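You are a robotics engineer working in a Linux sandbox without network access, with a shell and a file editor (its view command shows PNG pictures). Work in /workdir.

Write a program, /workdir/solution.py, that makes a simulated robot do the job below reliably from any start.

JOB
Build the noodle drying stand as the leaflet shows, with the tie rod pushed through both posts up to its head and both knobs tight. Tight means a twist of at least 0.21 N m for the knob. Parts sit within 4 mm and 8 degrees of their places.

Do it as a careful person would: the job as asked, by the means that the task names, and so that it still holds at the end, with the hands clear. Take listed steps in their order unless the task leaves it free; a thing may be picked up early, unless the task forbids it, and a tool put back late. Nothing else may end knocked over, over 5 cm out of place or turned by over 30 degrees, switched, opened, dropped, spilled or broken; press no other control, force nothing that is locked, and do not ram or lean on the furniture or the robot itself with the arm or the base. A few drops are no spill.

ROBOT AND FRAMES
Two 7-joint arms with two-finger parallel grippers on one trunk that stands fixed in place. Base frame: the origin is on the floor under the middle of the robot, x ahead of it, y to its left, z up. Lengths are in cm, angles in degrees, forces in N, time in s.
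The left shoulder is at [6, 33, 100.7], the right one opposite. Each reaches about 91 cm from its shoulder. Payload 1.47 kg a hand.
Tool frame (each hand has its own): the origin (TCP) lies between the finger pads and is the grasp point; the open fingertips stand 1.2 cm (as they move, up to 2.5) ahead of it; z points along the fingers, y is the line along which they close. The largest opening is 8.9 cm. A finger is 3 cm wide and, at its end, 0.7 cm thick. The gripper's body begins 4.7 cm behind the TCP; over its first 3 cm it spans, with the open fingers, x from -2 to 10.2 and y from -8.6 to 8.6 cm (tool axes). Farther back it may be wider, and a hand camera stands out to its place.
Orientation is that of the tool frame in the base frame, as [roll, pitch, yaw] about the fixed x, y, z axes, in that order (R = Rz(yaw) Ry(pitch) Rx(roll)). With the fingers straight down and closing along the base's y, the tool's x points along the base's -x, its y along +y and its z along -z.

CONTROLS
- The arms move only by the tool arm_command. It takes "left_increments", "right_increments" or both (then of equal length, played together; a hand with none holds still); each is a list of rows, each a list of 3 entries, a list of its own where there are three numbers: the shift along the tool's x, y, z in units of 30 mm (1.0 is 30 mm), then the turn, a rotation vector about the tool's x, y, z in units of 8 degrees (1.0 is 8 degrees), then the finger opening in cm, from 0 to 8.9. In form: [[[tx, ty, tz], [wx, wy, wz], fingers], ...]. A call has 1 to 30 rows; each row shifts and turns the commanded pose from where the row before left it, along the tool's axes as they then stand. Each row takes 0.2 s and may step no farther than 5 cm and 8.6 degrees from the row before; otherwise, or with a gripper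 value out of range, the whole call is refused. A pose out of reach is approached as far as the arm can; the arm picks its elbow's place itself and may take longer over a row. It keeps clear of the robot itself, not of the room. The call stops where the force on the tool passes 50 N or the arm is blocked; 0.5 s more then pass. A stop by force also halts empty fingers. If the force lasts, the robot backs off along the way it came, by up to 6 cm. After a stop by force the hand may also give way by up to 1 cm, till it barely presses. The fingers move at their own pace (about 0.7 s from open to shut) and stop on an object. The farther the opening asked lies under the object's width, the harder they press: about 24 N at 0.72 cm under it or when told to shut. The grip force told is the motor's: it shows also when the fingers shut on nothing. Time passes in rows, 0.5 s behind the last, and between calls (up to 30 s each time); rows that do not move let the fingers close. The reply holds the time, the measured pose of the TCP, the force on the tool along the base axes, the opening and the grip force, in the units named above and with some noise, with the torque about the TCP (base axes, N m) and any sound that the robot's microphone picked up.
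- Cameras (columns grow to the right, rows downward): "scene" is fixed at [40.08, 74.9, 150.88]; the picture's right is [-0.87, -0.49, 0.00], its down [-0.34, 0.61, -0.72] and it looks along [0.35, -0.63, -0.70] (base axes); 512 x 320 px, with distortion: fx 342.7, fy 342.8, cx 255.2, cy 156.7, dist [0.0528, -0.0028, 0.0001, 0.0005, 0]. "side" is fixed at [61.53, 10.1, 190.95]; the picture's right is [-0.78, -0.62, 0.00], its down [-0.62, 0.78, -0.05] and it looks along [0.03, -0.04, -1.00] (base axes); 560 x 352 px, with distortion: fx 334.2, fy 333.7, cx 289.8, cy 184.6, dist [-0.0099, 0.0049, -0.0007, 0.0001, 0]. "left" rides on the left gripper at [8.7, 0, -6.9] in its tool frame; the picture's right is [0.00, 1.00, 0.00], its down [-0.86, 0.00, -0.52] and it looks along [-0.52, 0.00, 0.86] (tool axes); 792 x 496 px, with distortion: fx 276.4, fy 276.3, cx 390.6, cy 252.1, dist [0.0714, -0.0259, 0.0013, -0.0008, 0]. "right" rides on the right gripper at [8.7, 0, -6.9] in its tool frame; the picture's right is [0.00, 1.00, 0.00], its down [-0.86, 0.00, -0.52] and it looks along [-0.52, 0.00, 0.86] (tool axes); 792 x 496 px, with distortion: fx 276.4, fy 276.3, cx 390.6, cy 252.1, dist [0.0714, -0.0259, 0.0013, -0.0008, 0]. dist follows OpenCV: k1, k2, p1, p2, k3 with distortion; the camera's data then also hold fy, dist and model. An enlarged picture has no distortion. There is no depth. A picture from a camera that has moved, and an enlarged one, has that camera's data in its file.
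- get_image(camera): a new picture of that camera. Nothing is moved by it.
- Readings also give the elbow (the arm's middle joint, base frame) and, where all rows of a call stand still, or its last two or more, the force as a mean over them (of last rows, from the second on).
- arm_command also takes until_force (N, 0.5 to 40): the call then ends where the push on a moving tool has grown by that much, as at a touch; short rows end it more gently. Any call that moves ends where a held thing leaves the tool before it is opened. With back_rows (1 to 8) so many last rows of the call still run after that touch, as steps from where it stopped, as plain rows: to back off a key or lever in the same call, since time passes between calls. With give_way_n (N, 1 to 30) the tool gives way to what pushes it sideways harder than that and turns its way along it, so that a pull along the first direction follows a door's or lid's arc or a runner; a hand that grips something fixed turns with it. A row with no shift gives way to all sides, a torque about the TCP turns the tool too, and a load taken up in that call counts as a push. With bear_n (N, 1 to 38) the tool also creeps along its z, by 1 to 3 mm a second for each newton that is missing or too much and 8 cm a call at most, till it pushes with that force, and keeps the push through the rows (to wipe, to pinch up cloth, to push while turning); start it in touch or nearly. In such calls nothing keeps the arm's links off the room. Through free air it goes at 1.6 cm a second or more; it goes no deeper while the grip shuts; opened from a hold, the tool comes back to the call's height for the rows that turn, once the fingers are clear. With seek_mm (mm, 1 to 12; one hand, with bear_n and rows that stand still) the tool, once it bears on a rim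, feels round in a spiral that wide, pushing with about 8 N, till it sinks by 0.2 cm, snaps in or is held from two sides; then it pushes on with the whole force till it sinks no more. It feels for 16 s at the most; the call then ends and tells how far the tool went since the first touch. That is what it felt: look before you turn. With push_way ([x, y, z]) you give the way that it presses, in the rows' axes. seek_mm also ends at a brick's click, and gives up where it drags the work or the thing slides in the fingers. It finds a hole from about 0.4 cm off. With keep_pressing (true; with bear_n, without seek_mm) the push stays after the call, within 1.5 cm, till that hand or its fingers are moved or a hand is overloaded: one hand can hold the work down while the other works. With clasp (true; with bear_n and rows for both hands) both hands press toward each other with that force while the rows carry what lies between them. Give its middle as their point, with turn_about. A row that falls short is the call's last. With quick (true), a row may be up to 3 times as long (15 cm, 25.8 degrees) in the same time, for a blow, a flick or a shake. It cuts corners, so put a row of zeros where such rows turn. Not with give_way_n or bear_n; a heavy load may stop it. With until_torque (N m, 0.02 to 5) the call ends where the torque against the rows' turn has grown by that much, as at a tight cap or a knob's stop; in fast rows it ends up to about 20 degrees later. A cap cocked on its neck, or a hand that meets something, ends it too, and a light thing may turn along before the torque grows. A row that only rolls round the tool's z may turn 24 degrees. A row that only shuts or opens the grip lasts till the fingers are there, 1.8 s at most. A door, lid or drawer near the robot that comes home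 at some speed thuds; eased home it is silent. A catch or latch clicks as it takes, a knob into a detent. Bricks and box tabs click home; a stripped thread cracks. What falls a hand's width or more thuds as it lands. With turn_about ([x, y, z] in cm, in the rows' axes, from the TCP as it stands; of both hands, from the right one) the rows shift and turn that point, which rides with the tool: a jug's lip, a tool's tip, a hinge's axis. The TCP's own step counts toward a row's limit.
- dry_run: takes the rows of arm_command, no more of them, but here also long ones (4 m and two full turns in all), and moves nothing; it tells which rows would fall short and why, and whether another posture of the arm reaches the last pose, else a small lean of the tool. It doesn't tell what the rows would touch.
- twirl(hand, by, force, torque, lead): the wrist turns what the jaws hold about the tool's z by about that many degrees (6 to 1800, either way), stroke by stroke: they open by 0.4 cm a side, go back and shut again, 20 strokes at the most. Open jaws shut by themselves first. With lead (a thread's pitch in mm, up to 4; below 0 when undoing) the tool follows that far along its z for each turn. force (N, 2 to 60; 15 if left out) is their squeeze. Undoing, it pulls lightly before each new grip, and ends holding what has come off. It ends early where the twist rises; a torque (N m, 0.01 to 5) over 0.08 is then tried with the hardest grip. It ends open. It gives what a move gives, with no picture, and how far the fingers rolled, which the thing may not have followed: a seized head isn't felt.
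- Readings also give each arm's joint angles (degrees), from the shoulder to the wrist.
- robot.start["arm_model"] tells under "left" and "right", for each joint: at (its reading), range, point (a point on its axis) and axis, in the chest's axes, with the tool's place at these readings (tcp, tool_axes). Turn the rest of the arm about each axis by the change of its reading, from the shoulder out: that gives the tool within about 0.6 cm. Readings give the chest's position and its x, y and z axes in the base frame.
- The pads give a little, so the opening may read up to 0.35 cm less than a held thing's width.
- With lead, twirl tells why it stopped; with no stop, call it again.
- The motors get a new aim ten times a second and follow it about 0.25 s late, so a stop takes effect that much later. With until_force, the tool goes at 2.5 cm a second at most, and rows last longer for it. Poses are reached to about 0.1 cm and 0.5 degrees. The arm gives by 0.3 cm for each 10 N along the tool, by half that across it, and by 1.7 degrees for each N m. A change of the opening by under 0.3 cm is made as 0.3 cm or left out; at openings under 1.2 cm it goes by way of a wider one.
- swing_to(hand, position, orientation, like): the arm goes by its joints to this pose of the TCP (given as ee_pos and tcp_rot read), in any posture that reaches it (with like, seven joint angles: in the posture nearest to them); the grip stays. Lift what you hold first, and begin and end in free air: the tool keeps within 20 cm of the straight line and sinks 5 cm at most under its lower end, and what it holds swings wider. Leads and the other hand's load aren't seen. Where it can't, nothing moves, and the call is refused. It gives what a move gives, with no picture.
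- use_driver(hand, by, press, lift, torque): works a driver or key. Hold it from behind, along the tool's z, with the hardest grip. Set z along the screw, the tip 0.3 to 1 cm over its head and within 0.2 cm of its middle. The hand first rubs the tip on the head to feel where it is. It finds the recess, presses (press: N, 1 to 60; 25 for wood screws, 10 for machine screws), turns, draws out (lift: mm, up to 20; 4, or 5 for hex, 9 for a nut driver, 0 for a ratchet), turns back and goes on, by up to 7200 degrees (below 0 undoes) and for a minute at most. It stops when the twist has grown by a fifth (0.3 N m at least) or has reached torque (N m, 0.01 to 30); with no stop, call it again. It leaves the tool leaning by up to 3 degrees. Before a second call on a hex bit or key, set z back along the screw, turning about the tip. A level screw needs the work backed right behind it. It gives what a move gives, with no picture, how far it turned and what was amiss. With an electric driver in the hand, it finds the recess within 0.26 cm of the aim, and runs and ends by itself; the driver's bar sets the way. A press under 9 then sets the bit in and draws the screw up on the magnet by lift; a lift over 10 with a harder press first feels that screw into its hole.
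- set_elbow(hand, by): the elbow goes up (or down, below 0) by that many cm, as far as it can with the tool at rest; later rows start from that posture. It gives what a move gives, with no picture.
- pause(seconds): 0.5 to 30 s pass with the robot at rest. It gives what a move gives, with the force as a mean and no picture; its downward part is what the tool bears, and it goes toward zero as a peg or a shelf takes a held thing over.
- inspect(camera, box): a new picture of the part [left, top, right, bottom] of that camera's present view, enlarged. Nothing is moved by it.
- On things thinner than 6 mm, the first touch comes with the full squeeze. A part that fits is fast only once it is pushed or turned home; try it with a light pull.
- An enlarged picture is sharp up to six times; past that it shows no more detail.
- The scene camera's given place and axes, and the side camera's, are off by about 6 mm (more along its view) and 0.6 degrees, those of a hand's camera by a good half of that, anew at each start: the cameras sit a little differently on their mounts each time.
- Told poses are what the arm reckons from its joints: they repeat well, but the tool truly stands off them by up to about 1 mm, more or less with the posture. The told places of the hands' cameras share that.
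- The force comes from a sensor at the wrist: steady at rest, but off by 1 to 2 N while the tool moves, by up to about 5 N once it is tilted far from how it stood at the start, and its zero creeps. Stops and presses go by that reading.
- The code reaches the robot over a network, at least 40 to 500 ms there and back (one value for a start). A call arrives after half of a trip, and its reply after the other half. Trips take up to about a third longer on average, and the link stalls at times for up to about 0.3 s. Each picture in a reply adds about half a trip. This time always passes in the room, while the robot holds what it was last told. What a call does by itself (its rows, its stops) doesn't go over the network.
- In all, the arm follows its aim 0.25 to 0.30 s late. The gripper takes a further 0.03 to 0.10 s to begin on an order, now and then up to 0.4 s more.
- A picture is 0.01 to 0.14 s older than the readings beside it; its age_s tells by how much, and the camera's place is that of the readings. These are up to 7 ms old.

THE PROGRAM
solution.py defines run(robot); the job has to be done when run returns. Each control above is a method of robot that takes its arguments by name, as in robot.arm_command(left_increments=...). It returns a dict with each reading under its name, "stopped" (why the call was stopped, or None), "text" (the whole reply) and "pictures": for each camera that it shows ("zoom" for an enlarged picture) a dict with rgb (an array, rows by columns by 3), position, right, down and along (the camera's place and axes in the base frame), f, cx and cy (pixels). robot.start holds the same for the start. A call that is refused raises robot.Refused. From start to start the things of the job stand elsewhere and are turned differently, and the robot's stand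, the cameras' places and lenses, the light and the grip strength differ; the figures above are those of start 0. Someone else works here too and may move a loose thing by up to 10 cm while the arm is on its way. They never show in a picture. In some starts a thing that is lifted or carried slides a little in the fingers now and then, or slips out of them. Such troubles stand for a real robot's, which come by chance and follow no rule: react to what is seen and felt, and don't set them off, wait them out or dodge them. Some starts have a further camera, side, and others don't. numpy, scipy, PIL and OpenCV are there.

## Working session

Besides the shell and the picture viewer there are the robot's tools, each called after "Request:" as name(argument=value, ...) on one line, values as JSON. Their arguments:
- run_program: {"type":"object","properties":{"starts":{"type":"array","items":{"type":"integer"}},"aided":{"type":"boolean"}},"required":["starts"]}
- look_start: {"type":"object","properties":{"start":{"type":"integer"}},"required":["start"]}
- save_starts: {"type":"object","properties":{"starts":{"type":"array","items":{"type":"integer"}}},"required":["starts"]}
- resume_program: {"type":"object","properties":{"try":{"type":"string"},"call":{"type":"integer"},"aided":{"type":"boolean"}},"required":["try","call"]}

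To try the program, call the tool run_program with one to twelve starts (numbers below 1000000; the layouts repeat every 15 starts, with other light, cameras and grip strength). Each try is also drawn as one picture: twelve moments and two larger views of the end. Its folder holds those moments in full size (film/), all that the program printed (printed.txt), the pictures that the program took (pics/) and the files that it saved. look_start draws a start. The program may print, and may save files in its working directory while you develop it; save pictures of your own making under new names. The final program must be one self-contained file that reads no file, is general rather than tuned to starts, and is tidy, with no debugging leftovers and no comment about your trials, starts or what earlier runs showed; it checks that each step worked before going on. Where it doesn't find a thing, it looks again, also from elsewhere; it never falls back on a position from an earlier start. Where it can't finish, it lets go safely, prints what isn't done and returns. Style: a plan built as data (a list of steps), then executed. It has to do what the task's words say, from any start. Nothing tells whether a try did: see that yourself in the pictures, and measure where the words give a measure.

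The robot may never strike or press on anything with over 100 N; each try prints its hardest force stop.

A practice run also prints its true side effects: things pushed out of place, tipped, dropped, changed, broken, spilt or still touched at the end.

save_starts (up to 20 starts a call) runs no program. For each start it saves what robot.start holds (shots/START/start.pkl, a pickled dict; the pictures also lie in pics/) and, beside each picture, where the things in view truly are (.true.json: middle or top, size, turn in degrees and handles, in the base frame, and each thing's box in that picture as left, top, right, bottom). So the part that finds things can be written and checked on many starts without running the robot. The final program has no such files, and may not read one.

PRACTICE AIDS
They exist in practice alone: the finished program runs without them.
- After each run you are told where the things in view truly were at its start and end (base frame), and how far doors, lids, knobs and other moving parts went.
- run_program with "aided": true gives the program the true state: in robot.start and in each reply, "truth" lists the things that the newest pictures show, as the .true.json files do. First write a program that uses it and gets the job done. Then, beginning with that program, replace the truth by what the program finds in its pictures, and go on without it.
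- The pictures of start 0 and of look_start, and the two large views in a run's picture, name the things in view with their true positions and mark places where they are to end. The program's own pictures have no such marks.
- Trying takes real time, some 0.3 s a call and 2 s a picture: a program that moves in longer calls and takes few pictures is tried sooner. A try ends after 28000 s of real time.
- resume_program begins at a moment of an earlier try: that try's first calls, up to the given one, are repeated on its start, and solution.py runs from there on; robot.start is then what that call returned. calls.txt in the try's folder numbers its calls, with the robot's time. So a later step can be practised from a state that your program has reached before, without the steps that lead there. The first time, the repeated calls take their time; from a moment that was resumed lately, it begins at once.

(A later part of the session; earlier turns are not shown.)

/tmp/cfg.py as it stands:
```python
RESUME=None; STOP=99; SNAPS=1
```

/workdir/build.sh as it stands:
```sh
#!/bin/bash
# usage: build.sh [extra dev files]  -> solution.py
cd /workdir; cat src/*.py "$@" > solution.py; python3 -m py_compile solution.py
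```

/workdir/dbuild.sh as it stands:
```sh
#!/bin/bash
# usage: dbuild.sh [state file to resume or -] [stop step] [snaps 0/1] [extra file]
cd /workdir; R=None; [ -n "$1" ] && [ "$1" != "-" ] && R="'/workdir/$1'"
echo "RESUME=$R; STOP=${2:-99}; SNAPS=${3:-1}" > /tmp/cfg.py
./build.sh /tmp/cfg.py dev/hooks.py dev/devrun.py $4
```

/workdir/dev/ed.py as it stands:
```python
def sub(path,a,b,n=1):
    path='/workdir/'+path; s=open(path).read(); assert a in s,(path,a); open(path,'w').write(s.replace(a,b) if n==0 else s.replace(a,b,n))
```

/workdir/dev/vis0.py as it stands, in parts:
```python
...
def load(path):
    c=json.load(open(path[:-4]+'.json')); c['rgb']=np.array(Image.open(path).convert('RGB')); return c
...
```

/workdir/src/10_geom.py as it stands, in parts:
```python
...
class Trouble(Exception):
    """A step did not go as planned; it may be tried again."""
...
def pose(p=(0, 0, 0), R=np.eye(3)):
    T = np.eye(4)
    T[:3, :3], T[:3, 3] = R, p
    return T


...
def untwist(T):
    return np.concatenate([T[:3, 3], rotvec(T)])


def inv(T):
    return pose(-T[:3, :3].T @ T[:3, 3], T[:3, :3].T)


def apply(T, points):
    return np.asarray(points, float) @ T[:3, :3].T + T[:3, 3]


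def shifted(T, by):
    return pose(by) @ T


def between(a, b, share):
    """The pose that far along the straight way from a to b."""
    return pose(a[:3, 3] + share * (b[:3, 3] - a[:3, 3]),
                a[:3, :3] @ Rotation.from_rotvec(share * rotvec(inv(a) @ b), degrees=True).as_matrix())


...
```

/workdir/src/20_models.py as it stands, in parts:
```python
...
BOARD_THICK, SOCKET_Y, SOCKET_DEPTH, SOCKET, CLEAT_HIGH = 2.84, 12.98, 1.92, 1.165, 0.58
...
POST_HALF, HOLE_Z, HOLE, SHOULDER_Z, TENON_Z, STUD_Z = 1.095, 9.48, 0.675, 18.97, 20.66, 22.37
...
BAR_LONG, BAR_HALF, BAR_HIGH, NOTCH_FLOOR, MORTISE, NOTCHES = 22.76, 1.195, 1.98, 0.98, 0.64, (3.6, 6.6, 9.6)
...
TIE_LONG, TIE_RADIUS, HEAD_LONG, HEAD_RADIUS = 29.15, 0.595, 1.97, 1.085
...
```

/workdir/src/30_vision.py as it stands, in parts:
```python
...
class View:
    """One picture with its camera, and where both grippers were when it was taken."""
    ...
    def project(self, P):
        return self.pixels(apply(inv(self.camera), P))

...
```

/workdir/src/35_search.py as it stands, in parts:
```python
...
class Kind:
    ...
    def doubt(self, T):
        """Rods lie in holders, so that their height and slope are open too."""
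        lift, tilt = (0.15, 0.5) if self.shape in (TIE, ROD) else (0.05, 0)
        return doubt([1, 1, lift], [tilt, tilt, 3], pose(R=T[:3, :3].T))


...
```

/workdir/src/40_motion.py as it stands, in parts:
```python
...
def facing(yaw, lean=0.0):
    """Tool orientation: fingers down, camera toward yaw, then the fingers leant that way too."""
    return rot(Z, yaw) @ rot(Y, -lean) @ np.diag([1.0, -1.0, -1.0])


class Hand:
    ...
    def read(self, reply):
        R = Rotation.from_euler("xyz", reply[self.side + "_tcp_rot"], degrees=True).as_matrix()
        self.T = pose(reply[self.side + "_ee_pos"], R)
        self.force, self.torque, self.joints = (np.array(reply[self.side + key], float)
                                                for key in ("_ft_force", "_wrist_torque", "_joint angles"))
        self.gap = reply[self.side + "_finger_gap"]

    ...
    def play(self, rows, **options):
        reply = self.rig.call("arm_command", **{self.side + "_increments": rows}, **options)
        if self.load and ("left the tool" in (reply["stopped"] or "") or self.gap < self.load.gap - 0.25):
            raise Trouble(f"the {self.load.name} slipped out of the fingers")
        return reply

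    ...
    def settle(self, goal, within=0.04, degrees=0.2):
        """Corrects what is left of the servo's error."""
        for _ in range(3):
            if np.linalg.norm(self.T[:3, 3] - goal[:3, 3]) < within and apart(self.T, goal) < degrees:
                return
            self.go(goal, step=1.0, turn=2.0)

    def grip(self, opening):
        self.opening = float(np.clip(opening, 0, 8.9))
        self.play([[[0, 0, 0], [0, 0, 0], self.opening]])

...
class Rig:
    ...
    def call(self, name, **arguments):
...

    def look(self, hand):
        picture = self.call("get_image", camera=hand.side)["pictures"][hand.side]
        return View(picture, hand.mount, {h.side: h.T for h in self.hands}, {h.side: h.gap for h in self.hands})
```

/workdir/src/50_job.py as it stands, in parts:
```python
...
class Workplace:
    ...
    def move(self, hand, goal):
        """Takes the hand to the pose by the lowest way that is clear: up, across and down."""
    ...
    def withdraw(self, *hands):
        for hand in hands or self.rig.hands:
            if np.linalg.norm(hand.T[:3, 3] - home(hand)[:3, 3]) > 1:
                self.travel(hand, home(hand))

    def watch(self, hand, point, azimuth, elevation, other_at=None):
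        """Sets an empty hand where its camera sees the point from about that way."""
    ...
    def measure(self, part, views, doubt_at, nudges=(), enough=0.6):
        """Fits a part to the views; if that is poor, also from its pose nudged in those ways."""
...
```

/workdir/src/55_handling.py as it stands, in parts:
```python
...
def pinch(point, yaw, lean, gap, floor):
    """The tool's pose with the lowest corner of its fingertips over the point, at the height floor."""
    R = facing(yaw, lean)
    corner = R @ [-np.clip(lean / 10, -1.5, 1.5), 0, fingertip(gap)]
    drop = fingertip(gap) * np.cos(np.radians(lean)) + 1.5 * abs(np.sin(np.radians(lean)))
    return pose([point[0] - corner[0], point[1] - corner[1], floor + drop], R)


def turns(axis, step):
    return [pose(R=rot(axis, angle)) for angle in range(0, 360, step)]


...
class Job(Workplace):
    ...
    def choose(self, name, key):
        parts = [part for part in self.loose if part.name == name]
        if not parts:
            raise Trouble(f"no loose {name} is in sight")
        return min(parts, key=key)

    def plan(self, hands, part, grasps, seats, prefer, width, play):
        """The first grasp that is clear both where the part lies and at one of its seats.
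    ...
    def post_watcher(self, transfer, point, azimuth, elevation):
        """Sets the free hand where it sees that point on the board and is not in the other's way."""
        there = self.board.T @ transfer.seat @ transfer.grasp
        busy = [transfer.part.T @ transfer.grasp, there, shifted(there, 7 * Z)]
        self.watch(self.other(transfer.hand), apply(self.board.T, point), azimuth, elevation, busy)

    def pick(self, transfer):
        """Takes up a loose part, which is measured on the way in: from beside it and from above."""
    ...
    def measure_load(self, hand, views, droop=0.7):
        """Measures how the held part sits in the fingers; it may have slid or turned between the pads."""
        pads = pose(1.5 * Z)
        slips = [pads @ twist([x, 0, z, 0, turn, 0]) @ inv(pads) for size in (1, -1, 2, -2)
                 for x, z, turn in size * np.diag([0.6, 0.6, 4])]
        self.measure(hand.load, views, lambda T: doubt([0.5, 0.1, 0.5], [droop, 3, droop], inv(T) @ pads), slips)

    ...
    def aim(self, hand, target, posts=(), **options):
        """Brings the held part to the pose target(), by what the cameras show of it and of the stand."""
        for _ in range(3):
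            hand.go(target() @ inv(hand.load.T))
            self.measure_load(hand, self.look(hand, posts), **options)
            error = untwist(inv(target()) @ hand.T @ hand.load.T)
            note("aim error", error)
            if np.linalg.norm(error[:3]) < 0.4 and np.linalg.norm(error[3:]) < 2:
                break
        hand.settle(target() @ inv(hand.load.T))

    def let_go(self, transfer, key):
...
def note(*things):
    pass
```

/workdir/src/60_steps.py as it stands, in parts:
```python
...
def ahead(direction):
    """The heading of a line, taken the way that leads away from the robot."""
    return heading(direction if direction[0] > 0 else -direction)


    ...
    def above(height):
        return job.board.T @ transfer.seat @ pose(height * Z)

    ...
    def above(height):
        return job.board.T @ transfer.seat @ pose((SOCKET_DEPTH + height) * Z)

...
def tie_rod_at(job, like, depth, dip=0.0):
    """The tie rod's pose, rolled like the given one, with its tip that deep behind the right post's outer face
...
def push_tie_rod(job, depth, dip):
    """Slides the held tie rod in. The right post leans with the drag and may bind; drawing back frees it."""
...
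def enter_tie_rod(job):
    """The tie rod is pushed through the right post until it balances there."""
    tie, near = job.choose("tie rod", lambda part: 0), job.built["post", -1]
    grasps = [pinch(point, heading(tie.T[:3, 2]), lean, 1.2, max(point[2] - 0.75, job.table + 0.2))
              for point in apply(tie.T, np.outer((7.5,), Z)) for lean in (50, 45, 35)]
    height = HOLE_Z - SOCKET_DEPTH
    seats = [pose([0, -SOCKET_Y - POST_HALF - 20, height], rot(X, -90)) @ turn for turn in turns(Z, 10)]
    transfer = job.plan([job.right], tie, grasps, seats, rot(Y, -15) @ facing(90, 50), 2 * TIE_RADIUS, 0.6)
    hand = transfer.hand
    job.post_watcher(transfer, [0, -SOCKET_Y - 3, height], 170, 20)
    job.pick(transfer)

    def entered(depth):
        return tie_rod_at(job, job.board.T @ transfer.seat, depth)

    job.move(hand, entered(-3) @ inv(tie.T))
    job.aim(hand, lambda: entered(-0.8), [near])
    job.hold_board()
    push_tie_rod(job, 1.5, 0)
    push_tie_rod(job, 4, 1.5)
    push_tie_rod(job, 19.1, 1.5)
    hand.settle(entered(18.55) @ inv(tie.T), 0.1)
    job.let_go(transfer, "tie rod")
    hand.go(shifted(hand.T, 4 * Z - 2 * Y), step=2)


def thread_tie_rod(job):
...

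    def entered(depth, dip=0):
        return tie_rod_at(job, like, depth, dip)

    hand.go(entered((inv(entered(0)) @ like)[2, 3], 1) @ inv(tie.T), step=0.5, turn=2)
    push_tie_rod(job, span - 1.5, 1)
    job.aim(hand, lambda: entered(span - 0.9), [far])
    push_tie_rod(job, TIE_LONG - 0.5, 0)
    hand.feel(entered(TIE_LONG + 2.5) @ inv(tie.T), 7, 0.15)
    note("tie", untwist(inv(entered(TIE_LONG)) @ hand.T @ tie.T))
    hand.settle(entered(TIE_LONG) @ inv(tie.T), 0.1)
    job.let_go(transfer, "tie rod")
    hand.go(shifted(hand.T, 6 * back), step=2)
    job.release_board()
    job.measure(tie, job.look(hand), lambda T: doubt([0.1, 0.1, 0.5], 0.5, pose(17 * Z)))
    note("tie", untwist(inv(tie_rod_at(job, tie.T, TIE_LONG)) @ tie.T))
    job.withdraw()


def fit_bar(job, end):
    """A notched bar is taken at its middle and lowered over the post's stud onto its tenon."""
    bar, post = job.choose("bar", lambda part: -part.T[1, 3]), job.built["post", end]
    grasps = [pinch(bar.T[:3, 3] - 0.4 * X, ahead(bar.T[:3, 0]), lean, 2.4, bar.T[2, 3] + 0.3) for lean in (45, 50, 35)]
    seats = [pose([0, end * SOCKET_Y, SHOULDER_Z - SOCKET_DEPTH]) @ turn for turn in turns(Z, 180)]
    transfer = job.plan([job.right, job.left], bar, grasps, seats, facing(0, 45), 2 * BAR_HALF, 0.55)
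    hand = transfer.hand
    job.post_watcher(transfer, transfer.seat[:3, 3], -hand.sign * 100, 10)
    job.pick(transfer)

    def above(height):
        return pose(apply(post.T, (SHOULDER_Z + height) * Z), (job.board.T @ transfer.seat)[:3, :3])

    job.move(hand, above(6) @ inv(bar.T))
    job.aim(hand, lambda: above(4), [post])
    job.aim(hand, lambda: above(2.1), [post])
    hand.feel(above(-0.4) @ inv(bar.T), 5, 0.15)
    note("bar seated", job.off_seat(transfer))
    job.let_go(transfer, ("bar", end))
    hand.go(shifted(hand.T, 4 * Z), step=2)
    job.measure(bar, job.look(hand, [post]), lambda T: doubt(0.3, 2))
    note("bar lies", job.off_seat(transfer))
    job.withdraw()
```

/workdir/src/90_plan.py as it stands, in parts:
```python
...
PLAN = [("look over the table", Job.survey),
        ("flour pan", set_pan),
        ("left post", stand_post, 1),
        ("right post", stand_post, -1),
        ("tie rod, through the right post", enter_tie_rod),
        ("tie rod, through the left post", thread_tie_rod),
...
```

```bash
cd /workdir && head -42 runs/017_start3/printed.txt
```

```text
zero
   [0. 0. 0.] [-0.05 -0.04  0.03] [-0.159 -0.2   -0.142] [ 75.7  45.5 -55.8  85.7  16.8  27.5  29.8]
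   [0. 0. 0.] [-0.05 -0.05  0.03] [-0.159 -0.2   -0.142] [ 75.7  45.4 -55.8  85.7  16.8  27.5  29.8]
   [0. 0. 0.] [-0.05 -0.04  0.03] [-0.159 -0.2   -0.142] [ 75.7  45.4 -55.8  85.7  16.8  27.5  29.8]
   [0. 0. 0.] [-0.05 -0.04  0.03] [-0.159 -0.2   -0.142] [ 75.7  45.4 -55.8  85.7  16.8  27.5  29.8]
x.02
   [0.02 0.   0.  ] [-0.07 -0.04  0.03] [-0.159 -0.2   -0.142] [ 75.7  45.4 -55.8  85.7  16.8  27.5  29.8]
   [0.04 0.   0.  ] [-0.09 -0.04  0.03] [-0.159 -0.2   -0.142] [ 75.7  45.4 -55.8  85.7  16.8  27.5  29.8]
   [0.06 0.   0.  ] [-0.11 -0.04  0.03] [-0.159 -0.2   -0.142] [ 75.7  45.4 -55.8  85.7  16.8  27.5  29.8]
   [0.08 0.   0.  ] [ 0.03 -0.02  0.03] [-0.159 -0.2   -0.142] [ 75.3  45.6 -55.6  85.3  16.8  27.7  29.8]
   [0.1 0.  0. ] [-0.   -0.03  0.01] [-0.159 -0.2   -0.142] [ 75.3  45.6 -55.6  85.3  16.8  27.7  29.8]
   [0.12 0.   0.  ] [-0.02 -0.03  0.02] [-0.159 -0.2   -0.142] [ 75.3  45.6 -55.6  85.3  16.8  27.7  29.8]
   [0.14 0.   0.  ] [-0.04 -0.03  0.02] [-0.159 -0.2   -0.142] [ 75.3  45.6 -55.6  85.3  16.8  27.7  29.8]
   [0.16 0.   0.  ] [-0.06 -0.03  0.01] [-0.159 -0.2   -0.142] [ 75.3  45.6 -55.6  85.3  16.8  27.7  29.8]
   [0.18 0.   0.  ] [-0.08 -0.03  0.02] [-0.159 -0.2   -0.142] [ 75.3  45.6 -55.6  85.3  16.8  27.7  29.8]
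   [0.2 0.  0. ] [-0.1  -0.03  0.02] [-0.159 -0.2   -0.142] [ 75.3  45.6 -55.6  85.3  16.8  27.7  29.8]
-x.02
   [0.18 0.   0.  ] [-0.08 -0.03  0.01] [-0.159 -0.2   -0.142] [ 75.3  45.6 -55.6  85.3  16.8  27.7  29.8]
   [0.16 0.   0.  ] [-0.06 -0.03  0.02] [-0.159 -0.2   -0.142] [ 75.3  45.6 -55.6  85.3  16.8  27.7  29.8]
   [0.14 0.   0.  ] [-0.04 -0.03  0.02] [-0.159 -0.2   -0.142] [ 75.3  45.6 -55.6  85.3  16.8  27.7  29.8]
   [0.12 0.   0.  ] [-0.02 -0.03  0.02] [-0.159 -0.2   -0.142] [ 75.3  45.6 -55.6  85.3  16.8  27.7  29.8]
   [0.1 0.  0. ] [-0.   -0.03  0.02] [-0.159 -0.2   -0.142] [ 75.3  45.6 -55.6  85.3  16.8  27.7  29.8]
   [0.08 0.   0.  ] [ 0.02 -0.03  0.02] [-0.159 -0.2   -0.142] [ 75.3  45.6 -55.6  85.3  16.8  27.7  29.8]
   [0.06 0.   0.  ] [ 0.04 -0.03  0.02] [-0.159 -0.2   -0.142] [ 75.3  45.6 -55.6  85.3  16.8  27.7  29.8]
   [0.04 0.   0.  ] [ 0.06 -0.03  0.02] [-0.159 -0.2   -0.142] [ 75.3  45.6 -55.6  85.3  16.8  27.7  29.8]
   [0.02 0.   0.  ] [ 0.01 -0.09 -0.02] [-0.159 -0.2   -0.142] [ 75.5  45.5 -55.7  85.6  16.8  27.5  29.8]
   [-0.  0.  0.] [ 0.02 -0.05 -0.04] [-0.159 -0.2   -0.142] [ 75.5  45.5 -55.6  85.6  16.8  27.5  29.8]
y.05
   [-0.    0.05  0.  ] [ 0.02 -0.1  -0.03] [-0.159 -0.2   -0.142] [ 75.5  45.5 -55.6  85.6  16.8  27.5  29.8]
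   [-0.   0.1  0. ] [-0.03 -0.   -0.02] [-0.159 -0.2   -0.142] [ 75.6  45.6 -55.7  85.4  16.8  27.7  30. ]
   [-0.    0.15  0.  ] [-0.02 -0.07 -0.03] [-0.159 -0.2   -0.142] [ 75.5  45.6 -55.7  85.4  16.8  27.7  30. ]
   [-0.   0.2  0. ] [ 0.04 -0.01 -0.02] [-0.159 -0.2   -0.142] [ 75.4  45.8 -55.6  85.1  16.8  27.8  30. ]
   [-0.    0.25  0.  ] [ 0.04 -0.07 -0.05] [-0.159 -0.2   -0.142] [ 75.4  45.8 -55.6  85.1  16.8  27.8  30. ]
   [-0.   0.3  0. ] [-0.06 -0.07 -0.02] [-0.159 -0.2   -0.142] [ 75.6  45.7 -55.7  85.3  16.7  27.8  30.1]
   [-0.    0.35  0.  ] [-0.02 -0.04 -0.03] [-0.159 -0.2   -0.142] [ 75.4  45.9 -55.6  84.9  16.8  27.9  30.2]
   [-0.   0.4  0. ] [-0.02 -0.1  -0.04] [-0.159 -0.2   -0.142] [ 75.5  45.9 -55.6  84.9  16.8  27.9  30.2]
-y.05
   [-0.    0.35  0.  ] [-0.02 -0.04 -0.04] [-0.159 -0.2   -0.142] [ 75.5  45.9 -55.6  84.9  16.8  27.9  30.2]
   [-0.   0.3  0. ] [-0.02  0.01 -0.04] [-0.159 -0.2   -0.142] [ 75.5  45.9 -55.6  84.9  16.8  27.9  30.2]
   [-0.    0.25  0.  ] [-0.08 -0.03  0.  ] [-0.159 -0.2   -0.142] [ 75.6  45.7 -55.7  85.3  16.7  27.8  30.1]
   [-0.   0.2  0. ] [ 0.04  0.   -0.01] [-0.159 -0.2   -0.142] [ 75.4  45.8 -55.6  85.1  16.8  27.8  30. ]
   [-0.    0.15  0.  ] [-0.04 -0.08 -0.04] [-0.159 -0.2   -0.142] [ 75.6  45.6 -55.6  85.5  16.7  27.6  30. ]
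```

```bash
cd /workdir && python3 - <<'E'
import sys; sys.path.insert(0,'dev')
from ed import sub
s=open('src/40_motion.py').read()
a=s.index('    def go('); b=s.index('    def grip(')
s=s[:a]+'''    def miss(self, goal):
        return np.linalg.norm(self.T[:3, 3] - goal[:3, 3])

    def go(self, *goals, step=4.0, turn=8.0, within=0.4):
        """Moves straight through the poses; any stop on the way is trouble."""
        for _ in range(3):
            rows = self.rows(goals, step, turn)
            for first in range(0, len(rows), 30):
                stopped = self.play(rows[first:first + 30])["stopped"]
                if stopped:
                    raise Trouble(f"the {self.side} hand was stopped: {stopped}")
            goals = goals[-1:]
            if not within < self.miss(goals[0]) < 3:
                break
        if self.miss(goals[0]) > 1.0:
            raise Trouble(f"the {self.side} hand could not get to {goals[0][:3, 3].round(1)}")

    def feel(self, goal, force, step=0.25):
        """Moves slowly toward the pose until the push has grown by that force; tells whether it did."""
        step = max(step, self.miss(goal) / 29)
        return bool(self.play(self.rows([goal], step, 2.0), until_force=force)["stopped"])

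    def creep(self, start, goal, force):
        """Feels along the line in short moves, each of which makes up for the sideways error of the last."""
        n = int(np.linalg.norm(goal[:3, 3] - start[:3, 3]) / 0.33) + 1
        return any(self.feel(between(start, goal, i / n), force, 0.4) for i in range(1, n + 1))

'''+s[b:]
open('src/40_motion.py','w').write(s)
sub('src/55_handling.py','''        hand.settle(target() @ inv(hand.load.T))
''','''        if hand.miss(target() @ inv(hand.load.T)) > 0.15:
            hand.go(target() @ inv(hand.load.T))
''')
sub('src/60_steps.py','hand.settle(entered(18.55) @ inv(tie.T), 0.1)','hand.go(entered(18.7) @ inv(tie.T), within=0.15)')
sub('src/60_steps.py','push_tie_rod(job, 19.1, 1.5)','push_tie_rod(job, 15, 1.5)\n    push_tie_rod(job, 19.2, 0.5)')
sub('src/60_steps.py','''    hand.feel(entered(TIE_LONG + 2.5) @ inv(tie.T), 7, 0.15)
    note("tie", untwist(inv(entered(TIE_LONG)) @ hand.T @ tie.T))
    hand.settle(entered(TIE_LONG) @ inv(tie.T), 0.1)
''','''    for force in (7, 12, 15):
        hand.feel(entered(TIE_LONG + 2.5) @ inv(tie.T), force, 0.15)
        note("tie", untwist(inv(entered(TIE_LONG)) @ hand.T @ tie.T))
    hand.go(entered(TIE_LONG + 0.1) @ inv(tie.T), within=0.15)
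''')
sub('src/60_steps.py','''    note("tie", untwist(inv(tie_rod_at(job, tie.T, TIE_LONG)) @ tie.T))
    job.withdraw()
''','''    note("tie", untwist(inv(tie_rod_at(job, tie.T, TIE_LONG)) @ tie.T))
    job.withdraw(job.left)
    job.watch(hand, pivot, 180, 15)
    job.rig.call("inspect", camera="right", box=[296, 186, 496, 310])
    job.withdraw()
''')
sub('src/60_steps.py','''    job.aim(hand, lambda: above(2.1), [post])
    hand.feel(above(-0.4) @ inv(bar.T), 5, 0.15)
''','''    job.aim(hand, lambda: above(2.8), [post])
    hand.creep(above(2.8) @ inv(bar.T), above(1.3) @ inv(bar.T), 4) or hand.feel(above(-0.4) @ inv(bar.T), 5, 0.15)
''')
E
./dbuild.sh runs/012_start3/state_04.pkl 99 1
```

```text
(no output)
```

Request:
resume_program(try="012_start3", call=107, aided=true)

```text
start 3: the program ran to its end; ended at 357 s after 100 calls; force stops 0; side effects: none; picture: runs/018_start3/film.png
truly, at the start (base frame, cm): base board middle [70.7, 0.8, 75.7], turned -88.0 degrees; post middle [70.9, -19.6, 75.1], turned -83.0 degrees; notched bar middle [72.2, -31.3, 75.0], turned -89.0 degrees; post middle [68.3, -26.2, 75.1], turned -85.0 degrees; notched bar middle [74.6, -39.1, 75.0], turned -91.0 degrees; tie rod middle [72.2, -45.6, 75.8], turned -99.0 degrees; drying rod middle [76.0, 44.5, 75.8], turned -107.0 degrees; drying rod middle [74.8, 40.5, 75.8], turned -107.0 degrees; drying rod middle [73.6, 36.5, 75.8], turned -107.0 degrees; drying rod middle [72.4, 32.4, 75.8], turned -107.0 degrees; drying rod middle [71.2, 28.4, 75.8], turned -107.0 degrees; drying rod middle [69.9, 24.3, 75.8], turned -107.0 degrees; flour pan middle [88.0, 3.7, 75.1], turned -87.0 degrees; knob middle [58.6, 10.7, 75.1], turned -98.0 degrees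; knob middle [56.5, -1.0, 75.1], turned -82.0 degrees
truly, at the end (base frame, cm): base board middle [70.7, 0.8, 75.7], turned -88.0 degrees; post middle [70.1, 13.5, 86.1], turned -87.0 degrees; notched bar middle [70.1, 13.4, 94.9], turned -87.0 degrees; post middle [71.2, -11.9, 86.1], turned -88.0 degrees; notched bar middle [74.6, -39.1, 75.0], turned -91.0 degrees; tie rod middle [70.7, 0.5, 84.4], turned 3.0 degrees; drying rod middle [76.0, 44.5, 75.8], turned -107.0 degrees; drying rod middle [74.8, 40.5, 75.8], turned -107.0 degrees; drying rod middle [73.6, 36.5, 75.8], turned -107.0 degrees; drying rod middle [72.4, 32.4, 75.8], turned -107.0 degrees; drying rod middle [71.2, 28.4, 75.8], turned -107.0 degrees; drying rod middle [69.9, 24.3, 75.8], turned -107.0 degrees; flour pan middle [70.6, 0.6, 78.0], turned -88.0 degrees; knob middle [58.6, 10.7, 75.1], turned -98.0 degrees; knob middle [56.5, -1.0, 75.1], turned -82.0 degrees; rod holder middle [73.0, 34.4, 74.9], turned -107.0 degrees
step 4 tie rod, through the right post from call 107
step 5 tie rod, through the left post from call 137
step 6 left bar from call 170
Traceback (most recent call last):
  File "solution.py", line 1242, in run
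    try: step(job,*arguments)
         ~~~~^^^^^^^^^^^^^^^^
  File "solution.py", line 1146, in fit_bar
    job.measure(bar, job.look(hand, [post]), lambda T: doubt(0.3, 2))
    ~~~~~~~~~~~^^^^^^^^^^^^^^^^^^^^^^^^^^^^^^^^^^^^^^^^^^^^^^^^^^^^^^
  File "solution.py", line 832, in measure
    raise Trouble(f"the {part.name} is not seen where it should be")
<run_path>.Trouble: the bar is not seen where it should be
```

```bash
cd /workdir && sed -n '/===== 5/,$p' runs/018_start3/log.txt | cut -c1-230 | sed 's/ q \[[^]]*\]//' | grep -v '^  File\|^    '; ls runs/018_start3 runs/018_start3/pics | grep -v json
```

```text
===== 5 tie rod, through the left post from call 137
  #138 242s arm_c r [ 71.09 -19.08 107.99] f [ 0.5  0.1 -0.4] tq [0.01 0.06 0.05] gap 2.81 5  
  #139 245s swing r [ 64.32  -1.9  108.15] f [ 0.4 -0.5 -0.4] tq [ 0.04 -0.01  0.08] gap 2.81   
  #140 247s arm_c r [64.32 -1.92 88.33] f [ 0.2 -0.2 -0.3] tq [0.01 0.   0.04] gap 2.81 5  
* board 0.84 345 [-0.03 -0.07  0.01  0.   -0.    0.05]
* measure tie rod 0.80 161 [ 0.3   0.28 -0.26  1.09 -1.61 -0.02] | est-true [-0.06  0.05  0.08] tie rod yaw 1.0 tilt 92
* tie [ 0.36  0.32 18.55  1.03 -1.76  0.  ]
  #143 249s arm_c r [67.37 -2.02 86.89] f [ 0.2 -0.4 -0.4] tq [ 0.04 -0.02  0.05] gap 2.81 1  
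  #144 251s arm_c r [69.44 -2.01 85.65] f [ 0.4 -0.6 -0.3] tq [ 0.05 -0.01  0.09] gap 2.81 5 {'until_force': 5} 
  #145 252s arm_c r [69.4  -2.03 85.65] f [ 0.1 -0.2 -0.5] tq [ 0.08 -0.02  0.05] gap 1.21 1  
  #146 254s arm_c r [69.43 -1.97 85.17] f [0.  0.1 0.1] tq [-0.01  0.    0.01] gap 1.21 2  
  #147 258s arm_c r [69.25  3.48 84.92] f [ 0.5 -4.6 -0.1] tq [0.02 0.03 0.03] gap 1.21 20 {'until_force': 9} 
  #148 259s arm_c r [69.08  4.49 85.3 ] f [ 0.2 -4.7 -0.4] tq [-0.08  0.   -0.07] gap 1.21 1  
* board 0.89 274 [-0.01 -0.01  0.01  0.    0.   -0.07]
* measure post 0.83 195 [ 0.03  0.03 -0.   -0.06 -0.08 -0.03] | est-true [-0.   -0.03  0.07] post yaw -88.0 tilt 0
* post on board [ 0.03 13.01 -1.92 -0.06 -0.08 -0.03]
* measure tie rod 0.80 110 [ 0.05 -0.21  0.06 -0.39 -0.27 -0.02] | est-true [0.03 0.11 0.06] tie rod yaw 3.0 tilt 90
* aim error [ 0.   -0.19  0.05 -0.36  0.01 -0.06]
  #151 264s arm_c r [68.92  8.12 85.29] f [ 0.4 -4.5 -0.3] tq [-0.08 -0.01 -0.01] gap 1.21 12 {'until_force': 9} 
  #152 267s arm_c r [68.86  9.11 85.25] f [ 0.6 -2.5 -0.3] tq [0.02 0.02 0.08] gap 1.21 20 {'until_force': 7} ["stopped in row 12 (right hand): the force on the tool changed by as much as was asked;
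* tie [-0.01 -0.05  0.58 -0.08  0.16 -0.08]
  #153 269s arm_c r [68.78  9.14 85.35] f [ 0.2 -3.1 -0.4] tq [-0.01  0.    0.1 ] gap 1.21 13 {'until_force': 12} ["stopped in row 8 (right hand): the force on the tool changed by as much as was ask
* tie [-0.05  0.02  0.61 -0.08 -0.01  0.15]
  #154 272s arm_c r [68.8   9.16 85.33] f [ 0.  -3.2 -0.4] tq [-0.01  0.    0.08] gap 1.21 13 {'until_force': 15} ["stopped in row 10 (right hand): the force on the tool changed by as much as was as
* tie [-0.11  0.03  0.63  0.    0.19  0.02]
  #155 272s arm_c r [68.77  8.82 85.38] f [-0.1 -0.3 -0.8] tq [-0.1  -0.06  0.03] gap 1.21 1  
  #156 274s arm_c r [68.93  8.63 85.29] f [-0.3  0.4  1.4] tq [-0.08  0.    0.06] gap 1.21 1  
  #157 276s arm_c r [68.91  8.6  85.31] f [ 0.2 -0.2 -0.2] tq [0.01 0.01 0.04] gap 2.81 1  
  #158 277s arm_c r [63.84  8.31 88.45] f [ 0.5 -0.3 -0.4] tq [0.02 0.01 0.06] gap 2.81 4  
  #159 278s arm_c l [74.58 15.47 81.05] f [-1.7 -0.3 -0.4] tq [ 0.03 -0.18  0.21] gap 0.0 1  
  #160 279s arm_c l [74.82 15.34 82.68] f [-1.8 -0.5  0.2] tq [ 0.09 -0.18  0.24] gap 0.0 1  
* board 0.83 404 [ 0.02  0.01  0.03  0.   -0.    0.09]
* measure tie rod 0.83 267 [ 0.05 -0.   -0.04 -0.17 -0.09  0.  ] | est-true [0.01 0.12 0.02] tie rod yaw 2.0 tilt 90
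* tie [ 0.13 -0.04  0.06 -0.06 -0.25  0.  ]
  #163 285s arm_c l [ 74.7   15.51 108.06] f [-2.  -0.3  0.3] tq [ 0.09 -0.18  0.23] gap 0.0 15  
  #164 287s swing l [ 41.93  38.13 109.96] f [-0.8  0.5  0.5] tq [-0.06 -0.08  0.  ] gap 0.0   
  #165 289s arm_c r [ 63.76   8.22 108.21] f [ 0.2 -0.2 -0.2] tq [0.01 0.01 0.03] gap 2.81 5  
  #166 294s swing r [ 56.71 -12.13 108.14] f [ 0.1 -0.5 -0.2] tq [-0.01 -0.01  0.08] gap 2.81   
  #167 296s arm_c r [ 56.68 -12.15  84.01] f [ 0.2 -0.2 -0.1] tq [-0.01  0.01  0.05] gap 2.81 7  
  #169 298s arm_c r [ 56.66 -12.19 108.15] f [ 0.2  0.  -0.4] tq [-0.01 -0.04  0.01] gap 2.81 7  
  #170 301s swing r [ 41.95 -38.   109.95] f [ 0.2 -0.1  0. ] tq [0.01 0.04 0.01] gap 2.81   
===== 6 left bar from call 170
  #171 305s swing l [ 67.63  27.39 108.04] f [-4.   0.6  1.1] tq [0.19 0.1  0.58] gap 0.0   
  #172 307s arm_c l [67.64 27.33 89.91] f [-3.9  0.6  1.4] tq [0.22 0.1  0.57] gap 0.0 5  
  #173 309s swing r [ 71.28 -39.29 108.21] f [ 0.3 -0.2  0.5] tq [-0.01  0.08  0.01] gap 2.81   
  #174 311s arm_c r [ 71.21 -39.24  85.21] f [-0.1 -0.1 -0.3] tq [ 0.   -0.03  0.02] gap 3.49 6  
* measure bar 0.83 302 [-0.02 -0.05 -0.03 -0.    0.   -0.01] | est-true [-0.02  0.01  0.1 ] notched bar yaw -89.0 tilt 0
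  #176 313s arm_c r [ 71.1  -31.51  81.25] f [ 0.1 -0.9 -0.2] tq [ 0.07 -0.01  0.1 ] gap 3.49 3  
* measure bar 0.80 628 [ 0.01 -0.01  0.03 -0.   -0.   -0.03] | est-true [-0.01 -0.    0.13] notched bar yaw -89.0 tilt 0
  #178 314s arm_c r [ 71.08 -31.07  79.65] f [ 0.1  0.1 -0.5] tq [-0.02 -0.02  0.  ] gap 3.49 1  
  #179 316s arm_c r [ 71.14 -31.39  77.31] f [-0.1  0.  -0.3] tq [ 0.   -0.03  0.  ] gap 3.49 5 {'until_force': 5} 
  #180 317s arm_c r [ 71.12 -31.4   77.32] f [-0.1 -0.1 -0.4] tq [ 0.01 -0.04  0.02] gap 2.4 1  
  #181 319s arm_c r [ 71.06 -31.34  81.24] f [ 0.1  0.1 -0.9] tq [-0.03 -0.01 -0.01] gap 2.4 3  
  #182 332s arm_c r [ 69.01  13.64 103.17] f [ 0.1 -0.1 -1.2] tq [ 0.   -0.04  0.01] gap 2.4 21  
  #183 333s arm_c r [ 69.03  13.62 101.28] f [-0.2 -0.2 -0.8] tq [ 0.   -0.03  0.02] gap 2.4 1  
* board 0.99 361 [-0.02  0.04  0.01 -0.    0.   -0.07]
* measure post 0.81 111 [0.02 0.01 0.01 2.73 0.5  0.04] | est-true [0.02 0.06 0.11] post yaw -88.0 tilt 3
* post on board [ 0.02 12.99 -1.91  2.73  0.5   0.04]
* measure bar 0.73 499 [ 0.03 -0.08 -0.16  0.15  0.07  0.14] | est-true [0.03 0.07 0.03] notched bar yaw -88.0 tilt 0
* aim error [-0.17  0.97 -0.04  0.08  0.07 -0.08]
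  #186 336s arm_c r [ 69.16  12.68 101.3 ] f [ 0.  -0.4 -1.2] tq [ 0.03 -0.03  0.05] gap 2.4 1  
* board 1.00 367 [ 0.04  0.    0.01 -0.    0.    0.03]
* measure post 0.84 124 [0.03 0.   0.   2.75 0.44 0.05] | est-true [0.04 0.06 0.12] post yaw -88.0 tilt 3
* post on board [ 0.03 12.98 -1.92  2.75  0.44  0.05]
* measure bar 0.73 492 [ 0.1  -0.06 -0.02  0.02 -0.11 -0.07] | est-true [0.06 0.07 0.03] notched bar yaw -88.0 tilt 0
* aim error [-0.01 -0.02 -0.04  0.17  0.05 -0.11]
  #189 340s arm_c r [69.26 12.72 99.94] f [ 0.  -0.3 -0.9] tq [ 0.02 -0.01  0.03] gap 2.4 1  
* board 0.99 350 [-0.01  0.01  0.   -0.    0.   -0.05]
* measure post 0.83 110 [ 0.03 -0.01  0.01  1.15  0.22  0.77] | est-true [-0.01  0.36  0.14] post yaw -88.0 tilt 3
* post on board [ 0.03 12.97 -1.91  1.15  0.22  0.77]
* measure bar 0.77 538 [-0.08  0.04  0.08 -0.01  0.03  0.08] | est-true [-0.01  0.05  0.06] notched bar yaw -87.0 tilt 1
* aim error [ 0.14 -0.61 -0.16 -0.13 -0.41  0.43]
  #192 343s arm_c r [ 69.09  13.33 100.26] f [ 0.  -0.2 -1. ] tq [ 0.01 -0.03  0.03] gap 2.4 1  
* board 1.00 368 [-0.01 -0.02 -0.   -0.    0.    0.03]
* measure post 0.86 115 [ 0.01  0.01  0.    2.4   0.29 -0.08] | est-true [ 0.08 -0.09  0.13] post yaw -87.0 tilt 2
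* post on board [ 0.01 12.99 -1.92  2.4   0.29 -0.08]
* measure bar 0.72 522 [0.02 0.   0.   0.09 0.08 0.08] | est-true [ 0.03 -0.04 -0.03] notched bar yaw -88.0 tilt 0
* aim error [-0.01  0.49  0.18  0.17  0.06 -0.1 ]
  #195 346s arm_c r [ 69.12  12.88 100.11] f [ 0.2 -0.1 -0.8] tq [0.01 0.01 0.02] gap 2.4 1  
* board 0.98 362 [-0.02  0.03  0.02 -0.    0.    0.01]
* measure post 0.81 109 [ 0.02 -0.01  0.    0.01 -0.05  0.54] | est-true [-0.02  0.39  0.15] post yaw -87.0 tilt 2
* post on board [ 0.02 12.97 -1.92  0.01 -0.05  0.54]
* measure bar 0.76 534 [-0.01 -0.02 -0.02 -0.02 -0.07 -0.  ] | est-true [ 0.04 -0.02 -0.01] notched bar yaw -88.0 tilt 0
* aim error [ 0.12 -0.92 -0.03 -0.21  0.29 -0.07]
  #198 349s arm_c r [ 68.99  13.72 100.04] f [ 0.1 -0.4 -1. ] tq [ 0.03 -0.01  0.05] gap 2.4 1  
  #199 350s arm_c r [68.9  13.87 99.89] f [-0.2 -0.3 -1.1] tq [ 0.02 -0.06  0.04] gap 2.4 1 {'until_force': 4} 
  #200 351s arm_c r [68.99 13.77 99.47] f [-0.1 -0.4 -0.8] tq [ 0.03 -0.01  0.04] gap 2.4 1 {'until_force': 4} 
  #201 352s arm_c r [68.86 13.85 99.33] f [-0.1 -0.2 -0.9] tq [ 0.01 -0.03  0.03] gap 2.4 1 {'until_force': 4} 
  #202 353s arm_c r [68.99 13.65 99.01] f [ 0.1 -0.5  1. ] tq [ 0.03 -0.02  0.06] gap 2.4 2 {'until_force': 4} 
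  #203 354s arm_c r [69.   13.79 99.  ] f [-0.2 -0.3  0.8] tq [ 0.01 -0.03  0.03] gap 2.4 2 {'until_force': 4} ["stopped in row 2 (right hand): the force on the tool changed by as much as was asked;
* bar seated [ 0.07  0.01  1.68  0.22 -0.31  0.06]
  #204 355s arm_c r [69.01 13.66 98.92] f [ 0.1 -0.2 -0.5] tq [ 0.01 -0.02  0.03] gap 3.43 1  
  #205 357s arm_c r [ 68.98  13.67 102.92] f [ 0.1 -0.2 -0.6] tq [ 0.01 -0.03  0.02] gap 3.43 3  
* board 0.94 409 [ 0.02 -0.02  0.   -0.    0.   -0.03]
* measure post 0.64 82 [ 0.02 -0.    0.02 -0.36 -0.01  0.87] | est-true [0.02 0.35 0.17] post yaw -87.0 tilt 1
* post on board [ 0.02 12.98 -1.9  -0.36 -0.01  0.87]
* measure bar 0.28 228 [ 0.23 -0.28  0.3  -1.91  0.17  0.19] | est-true [0.31 0.15 2.1 ] notched bar yaw -87.0 tilt 1
Traceback (most recent call last):
<run_path>.Trouble: the bar is not seen where it should be

runs/018_start3:
calls.txt
dbg_112_tierod.jpg
dbg_112_tierod.pkl
dbg_114_tierod.jpg
dbg_114_tierod.pkl
dbg_122_post.jpg
dbg_122_post.pkl
dbg_122_tierod.jpg
dbg_122_tierod.pkl
dbg_142_tierod.jpg
dbg_142_tierod.pkl
dbg_150_post.jpg
dbg_150_post.pkl
dbg_150_tierod.jpg
dbg_150_tierod.pkl
dbg_162_tierod.jpg
dbg_162_tierod.pkl
dbg_175_bar.jpg
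dbg_175_bar.pkl
dbg_177_bar.jpg
dbg_177_bar.pkl
dbg_185_bar.jpg
dbg_185_bar.pkl
dbg_185_post.jpg
dbg_185_post.pkl
dbg_188_bar.jpg
dbg_188_bar.pkl
dbg_188_post.jpg
dbg_188_post.pkl
dbg_191_bar.jpg
dbg_191_bar.pkl
dbg_191_post.jpg
dbg_191_post.pkl
dbg_194_bar.jpg
dbg_194_bar.pkl
dbg_194_post.jpg
dbg_194_post.pkl
dbg_197_bar.jpg
dbg_197_bar.pkl
dbg_197_post.jpg
dbg_197_post.pkl
dbg_207_bar.jpg
dbg_207_bar.pkl
dbg_207_post.jpg
dbg_207_post.pkl
film
film.png
log.txt
pics
printed.txt
solution.py
state_05.pkl
state_06.pkl

runs/018_start3/pics:
139_right.png
141_right.png
149_right.png
150_left.png
172_right.png
173_left.png
181_right.png
182_left.png
194_right.png
195_left.png
202_zoom.png
210_right.png
212_right.png
220_right.png
221_left.png
224_right.png
225_left.png
227_right.png
228_left.png
230_right.png
231_left.png
233_right.png
234_left.png
244_right.png
245_left.png
```

```bash
cd /workdir && python3 -c "
from PIL import Image
a=Image.open('runs/018_start3/dbg_197_post.jpg'); z=Image.open('runs/018_start3/pics/202_zoom.png')
c=Image.new('RGB',(1584,1500)); c.paste(a.crop((0,200,1584,750)),(0,0)); c.paste(a.crop((400,992,1192,1984)).resize((760,950)),(0,550)); c.paste(z,(792,550)); c.save('pics/a.png')"
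```

```text
(no output)
```

View /workdir/pics/a.png

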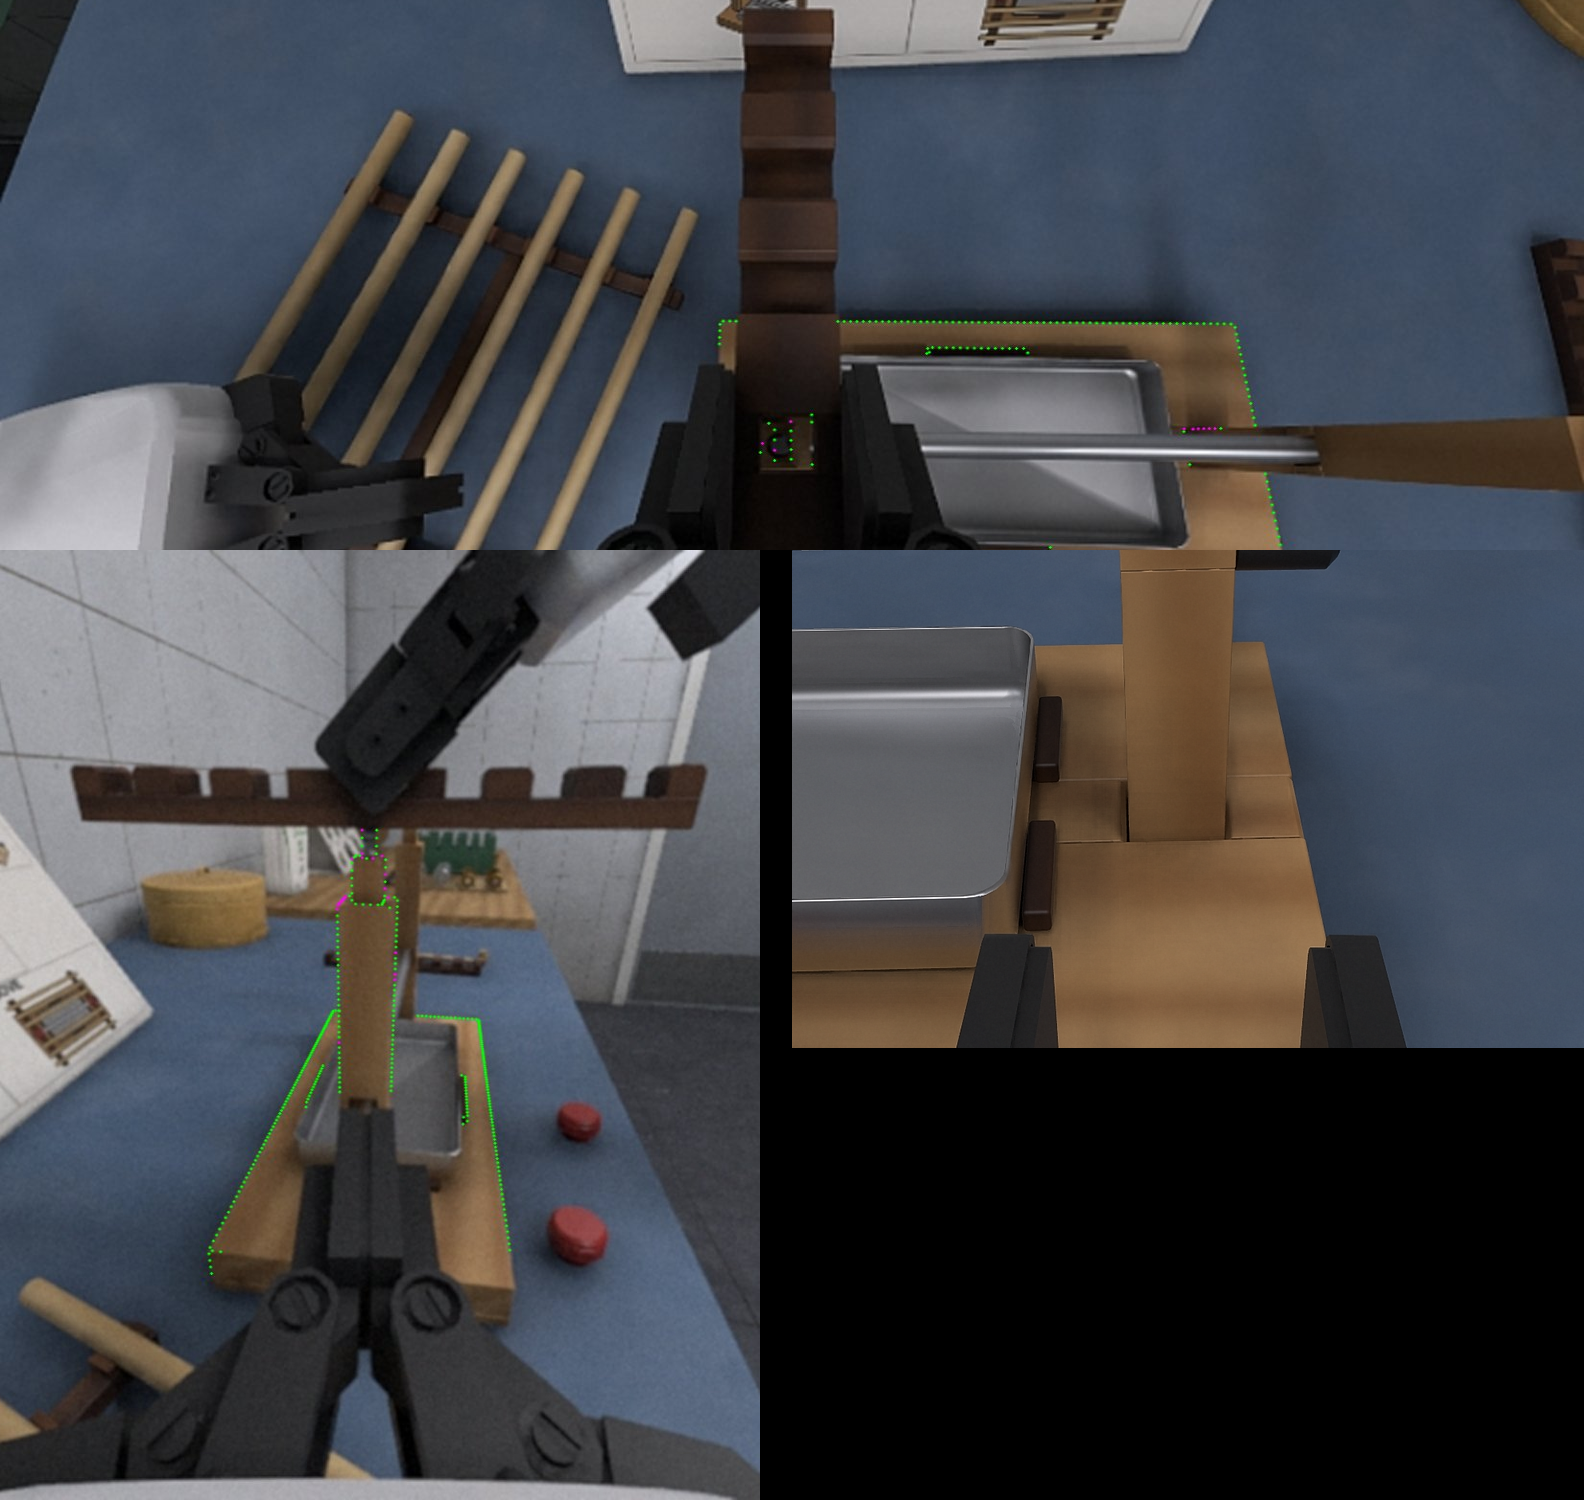

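```bash
cd /workdir && python3 - <<'E'
import sys; sys.path.insert(0,'dev')
from ed import sub
sub('src/40_motion.py','''    def look(self, hand):
        picture = self.call("get_image", camera=hand.side)["pictures"][hand.side]
        return View(picture, hand.mount, {h.side: h.T for h in self.hands}, {h.side: h.gap for h in self.hands})
''','''    def view(self, hand, picture):
        return View(picture, hand.mount, {h.side: h.T for h in self.hands}, {h.side: h.gap for h in self.hands})

    def look(self, hand):
        return self.view(hand, self.call("get_image", camera=hand.side)["pictures"][hand.side])

    def zoom(self, hand, view, point, times):
        """An enlarged picture round the point; view is the hand's picture from where it stands."""
        half = view.size / times / 2
        middle = view.project(point).clip(half, view.size - half)
        box = np.r_[middle - half, middle + half].astype(int).tolist()
        return self.view(hand, self.call("inspect", camera=hand.side, box=box)["pictures"]["zoom"])
''')
E
cat > dev/e8.py <<'E'

def bar_test(job):
    end=1
    bar, post = job.choose("bar", lambda part: -part.T[1, 3]), job.built["post", end]
    grasps = [pinch(bar.T[:3, 3] - 0.4 * X, ahead(bar.T[:3, 0]), lean, 2.4, bar.T[2, 3] + 0.3) for lean in (45, 50, 35)]
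    seats = [pose([0, end * SOCKET_Y, SHOULDER_Z - SOCKET_DEPTH]) @ turn for turn in turns(Z, 180)]
    transfer = job.plan([job.right, job.left], bar, grasps, seats, facing(0, 45), 2 * BAR_HALF, 0.55)
    hand = transfer.hand; L=job.left
    job.post_watcher(transfer, transfer.seat[:3, 3]+2*Z, 135, -5)
    job.pick(transfer)
    def above(height,off=(0,0)):
        return pose(apply(post.T, (SHOULDER_Z + height) * Z)+[*off,0], (job.board.T @ transfer.seat)[:3, :3])
    job.move(hand, above(5,(0,-4)) @ inv(bar.T))
    job.measure_load(hand, job.look(hand,[post]))
    def close(tag):
        views=[job.rig.look(hand),job.rig.look(L)]
        top=apply(post.T,TENON_Z*Z)
        zs=[job.rig.zoom(hand,views[0],top,4),job.rig.zoom(L,views[1],top,4)]
        job.measure(post,views,lambda T: doubt([0.04, 0.04, 0.03], [1.5, 1.5, 0.5]),enough=0)
        job.measure_load(hand,views)
        note(tag,bar,views+zs,job.scene,untwist(inv(above(0))@hand.T@bar.T))
    job.move(hand, above(4) @ inv(bar.T))
    for off in ((0,0),(0,.1),(0,.2),(.2,0),(0,-.3),(-.3,0),(0.15,0.15)):
        hand.go(above(3.7) @ inv(bar.T)); close('before')
        hand.go(above(3.1,off) @ inv(bar.T))
        hit=hand.creep(above(3.1,off) @ inv(bar.T), above(0.8,off) @ inv(bar.T), 4)
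        note('OFF',off,hit,untwist(inv(above(0))@hand.T@bar.T))
        if hit:
            close('hit')
            hand.feel(shifted(hand.T,-1*Z),10,0.15)
            note('  harder',untwist(inv(above(0))@hand.T@bar.T))
        hand.go(shifted(hand.T,2*Z),step=1)
PLAN[6]=('bar test',bar_test); del PLAN[7:]
E
./dbuild.sh runs/018_start3/state_06.pkl 99 0 dev/e8.py
```

```text
(no output)
```

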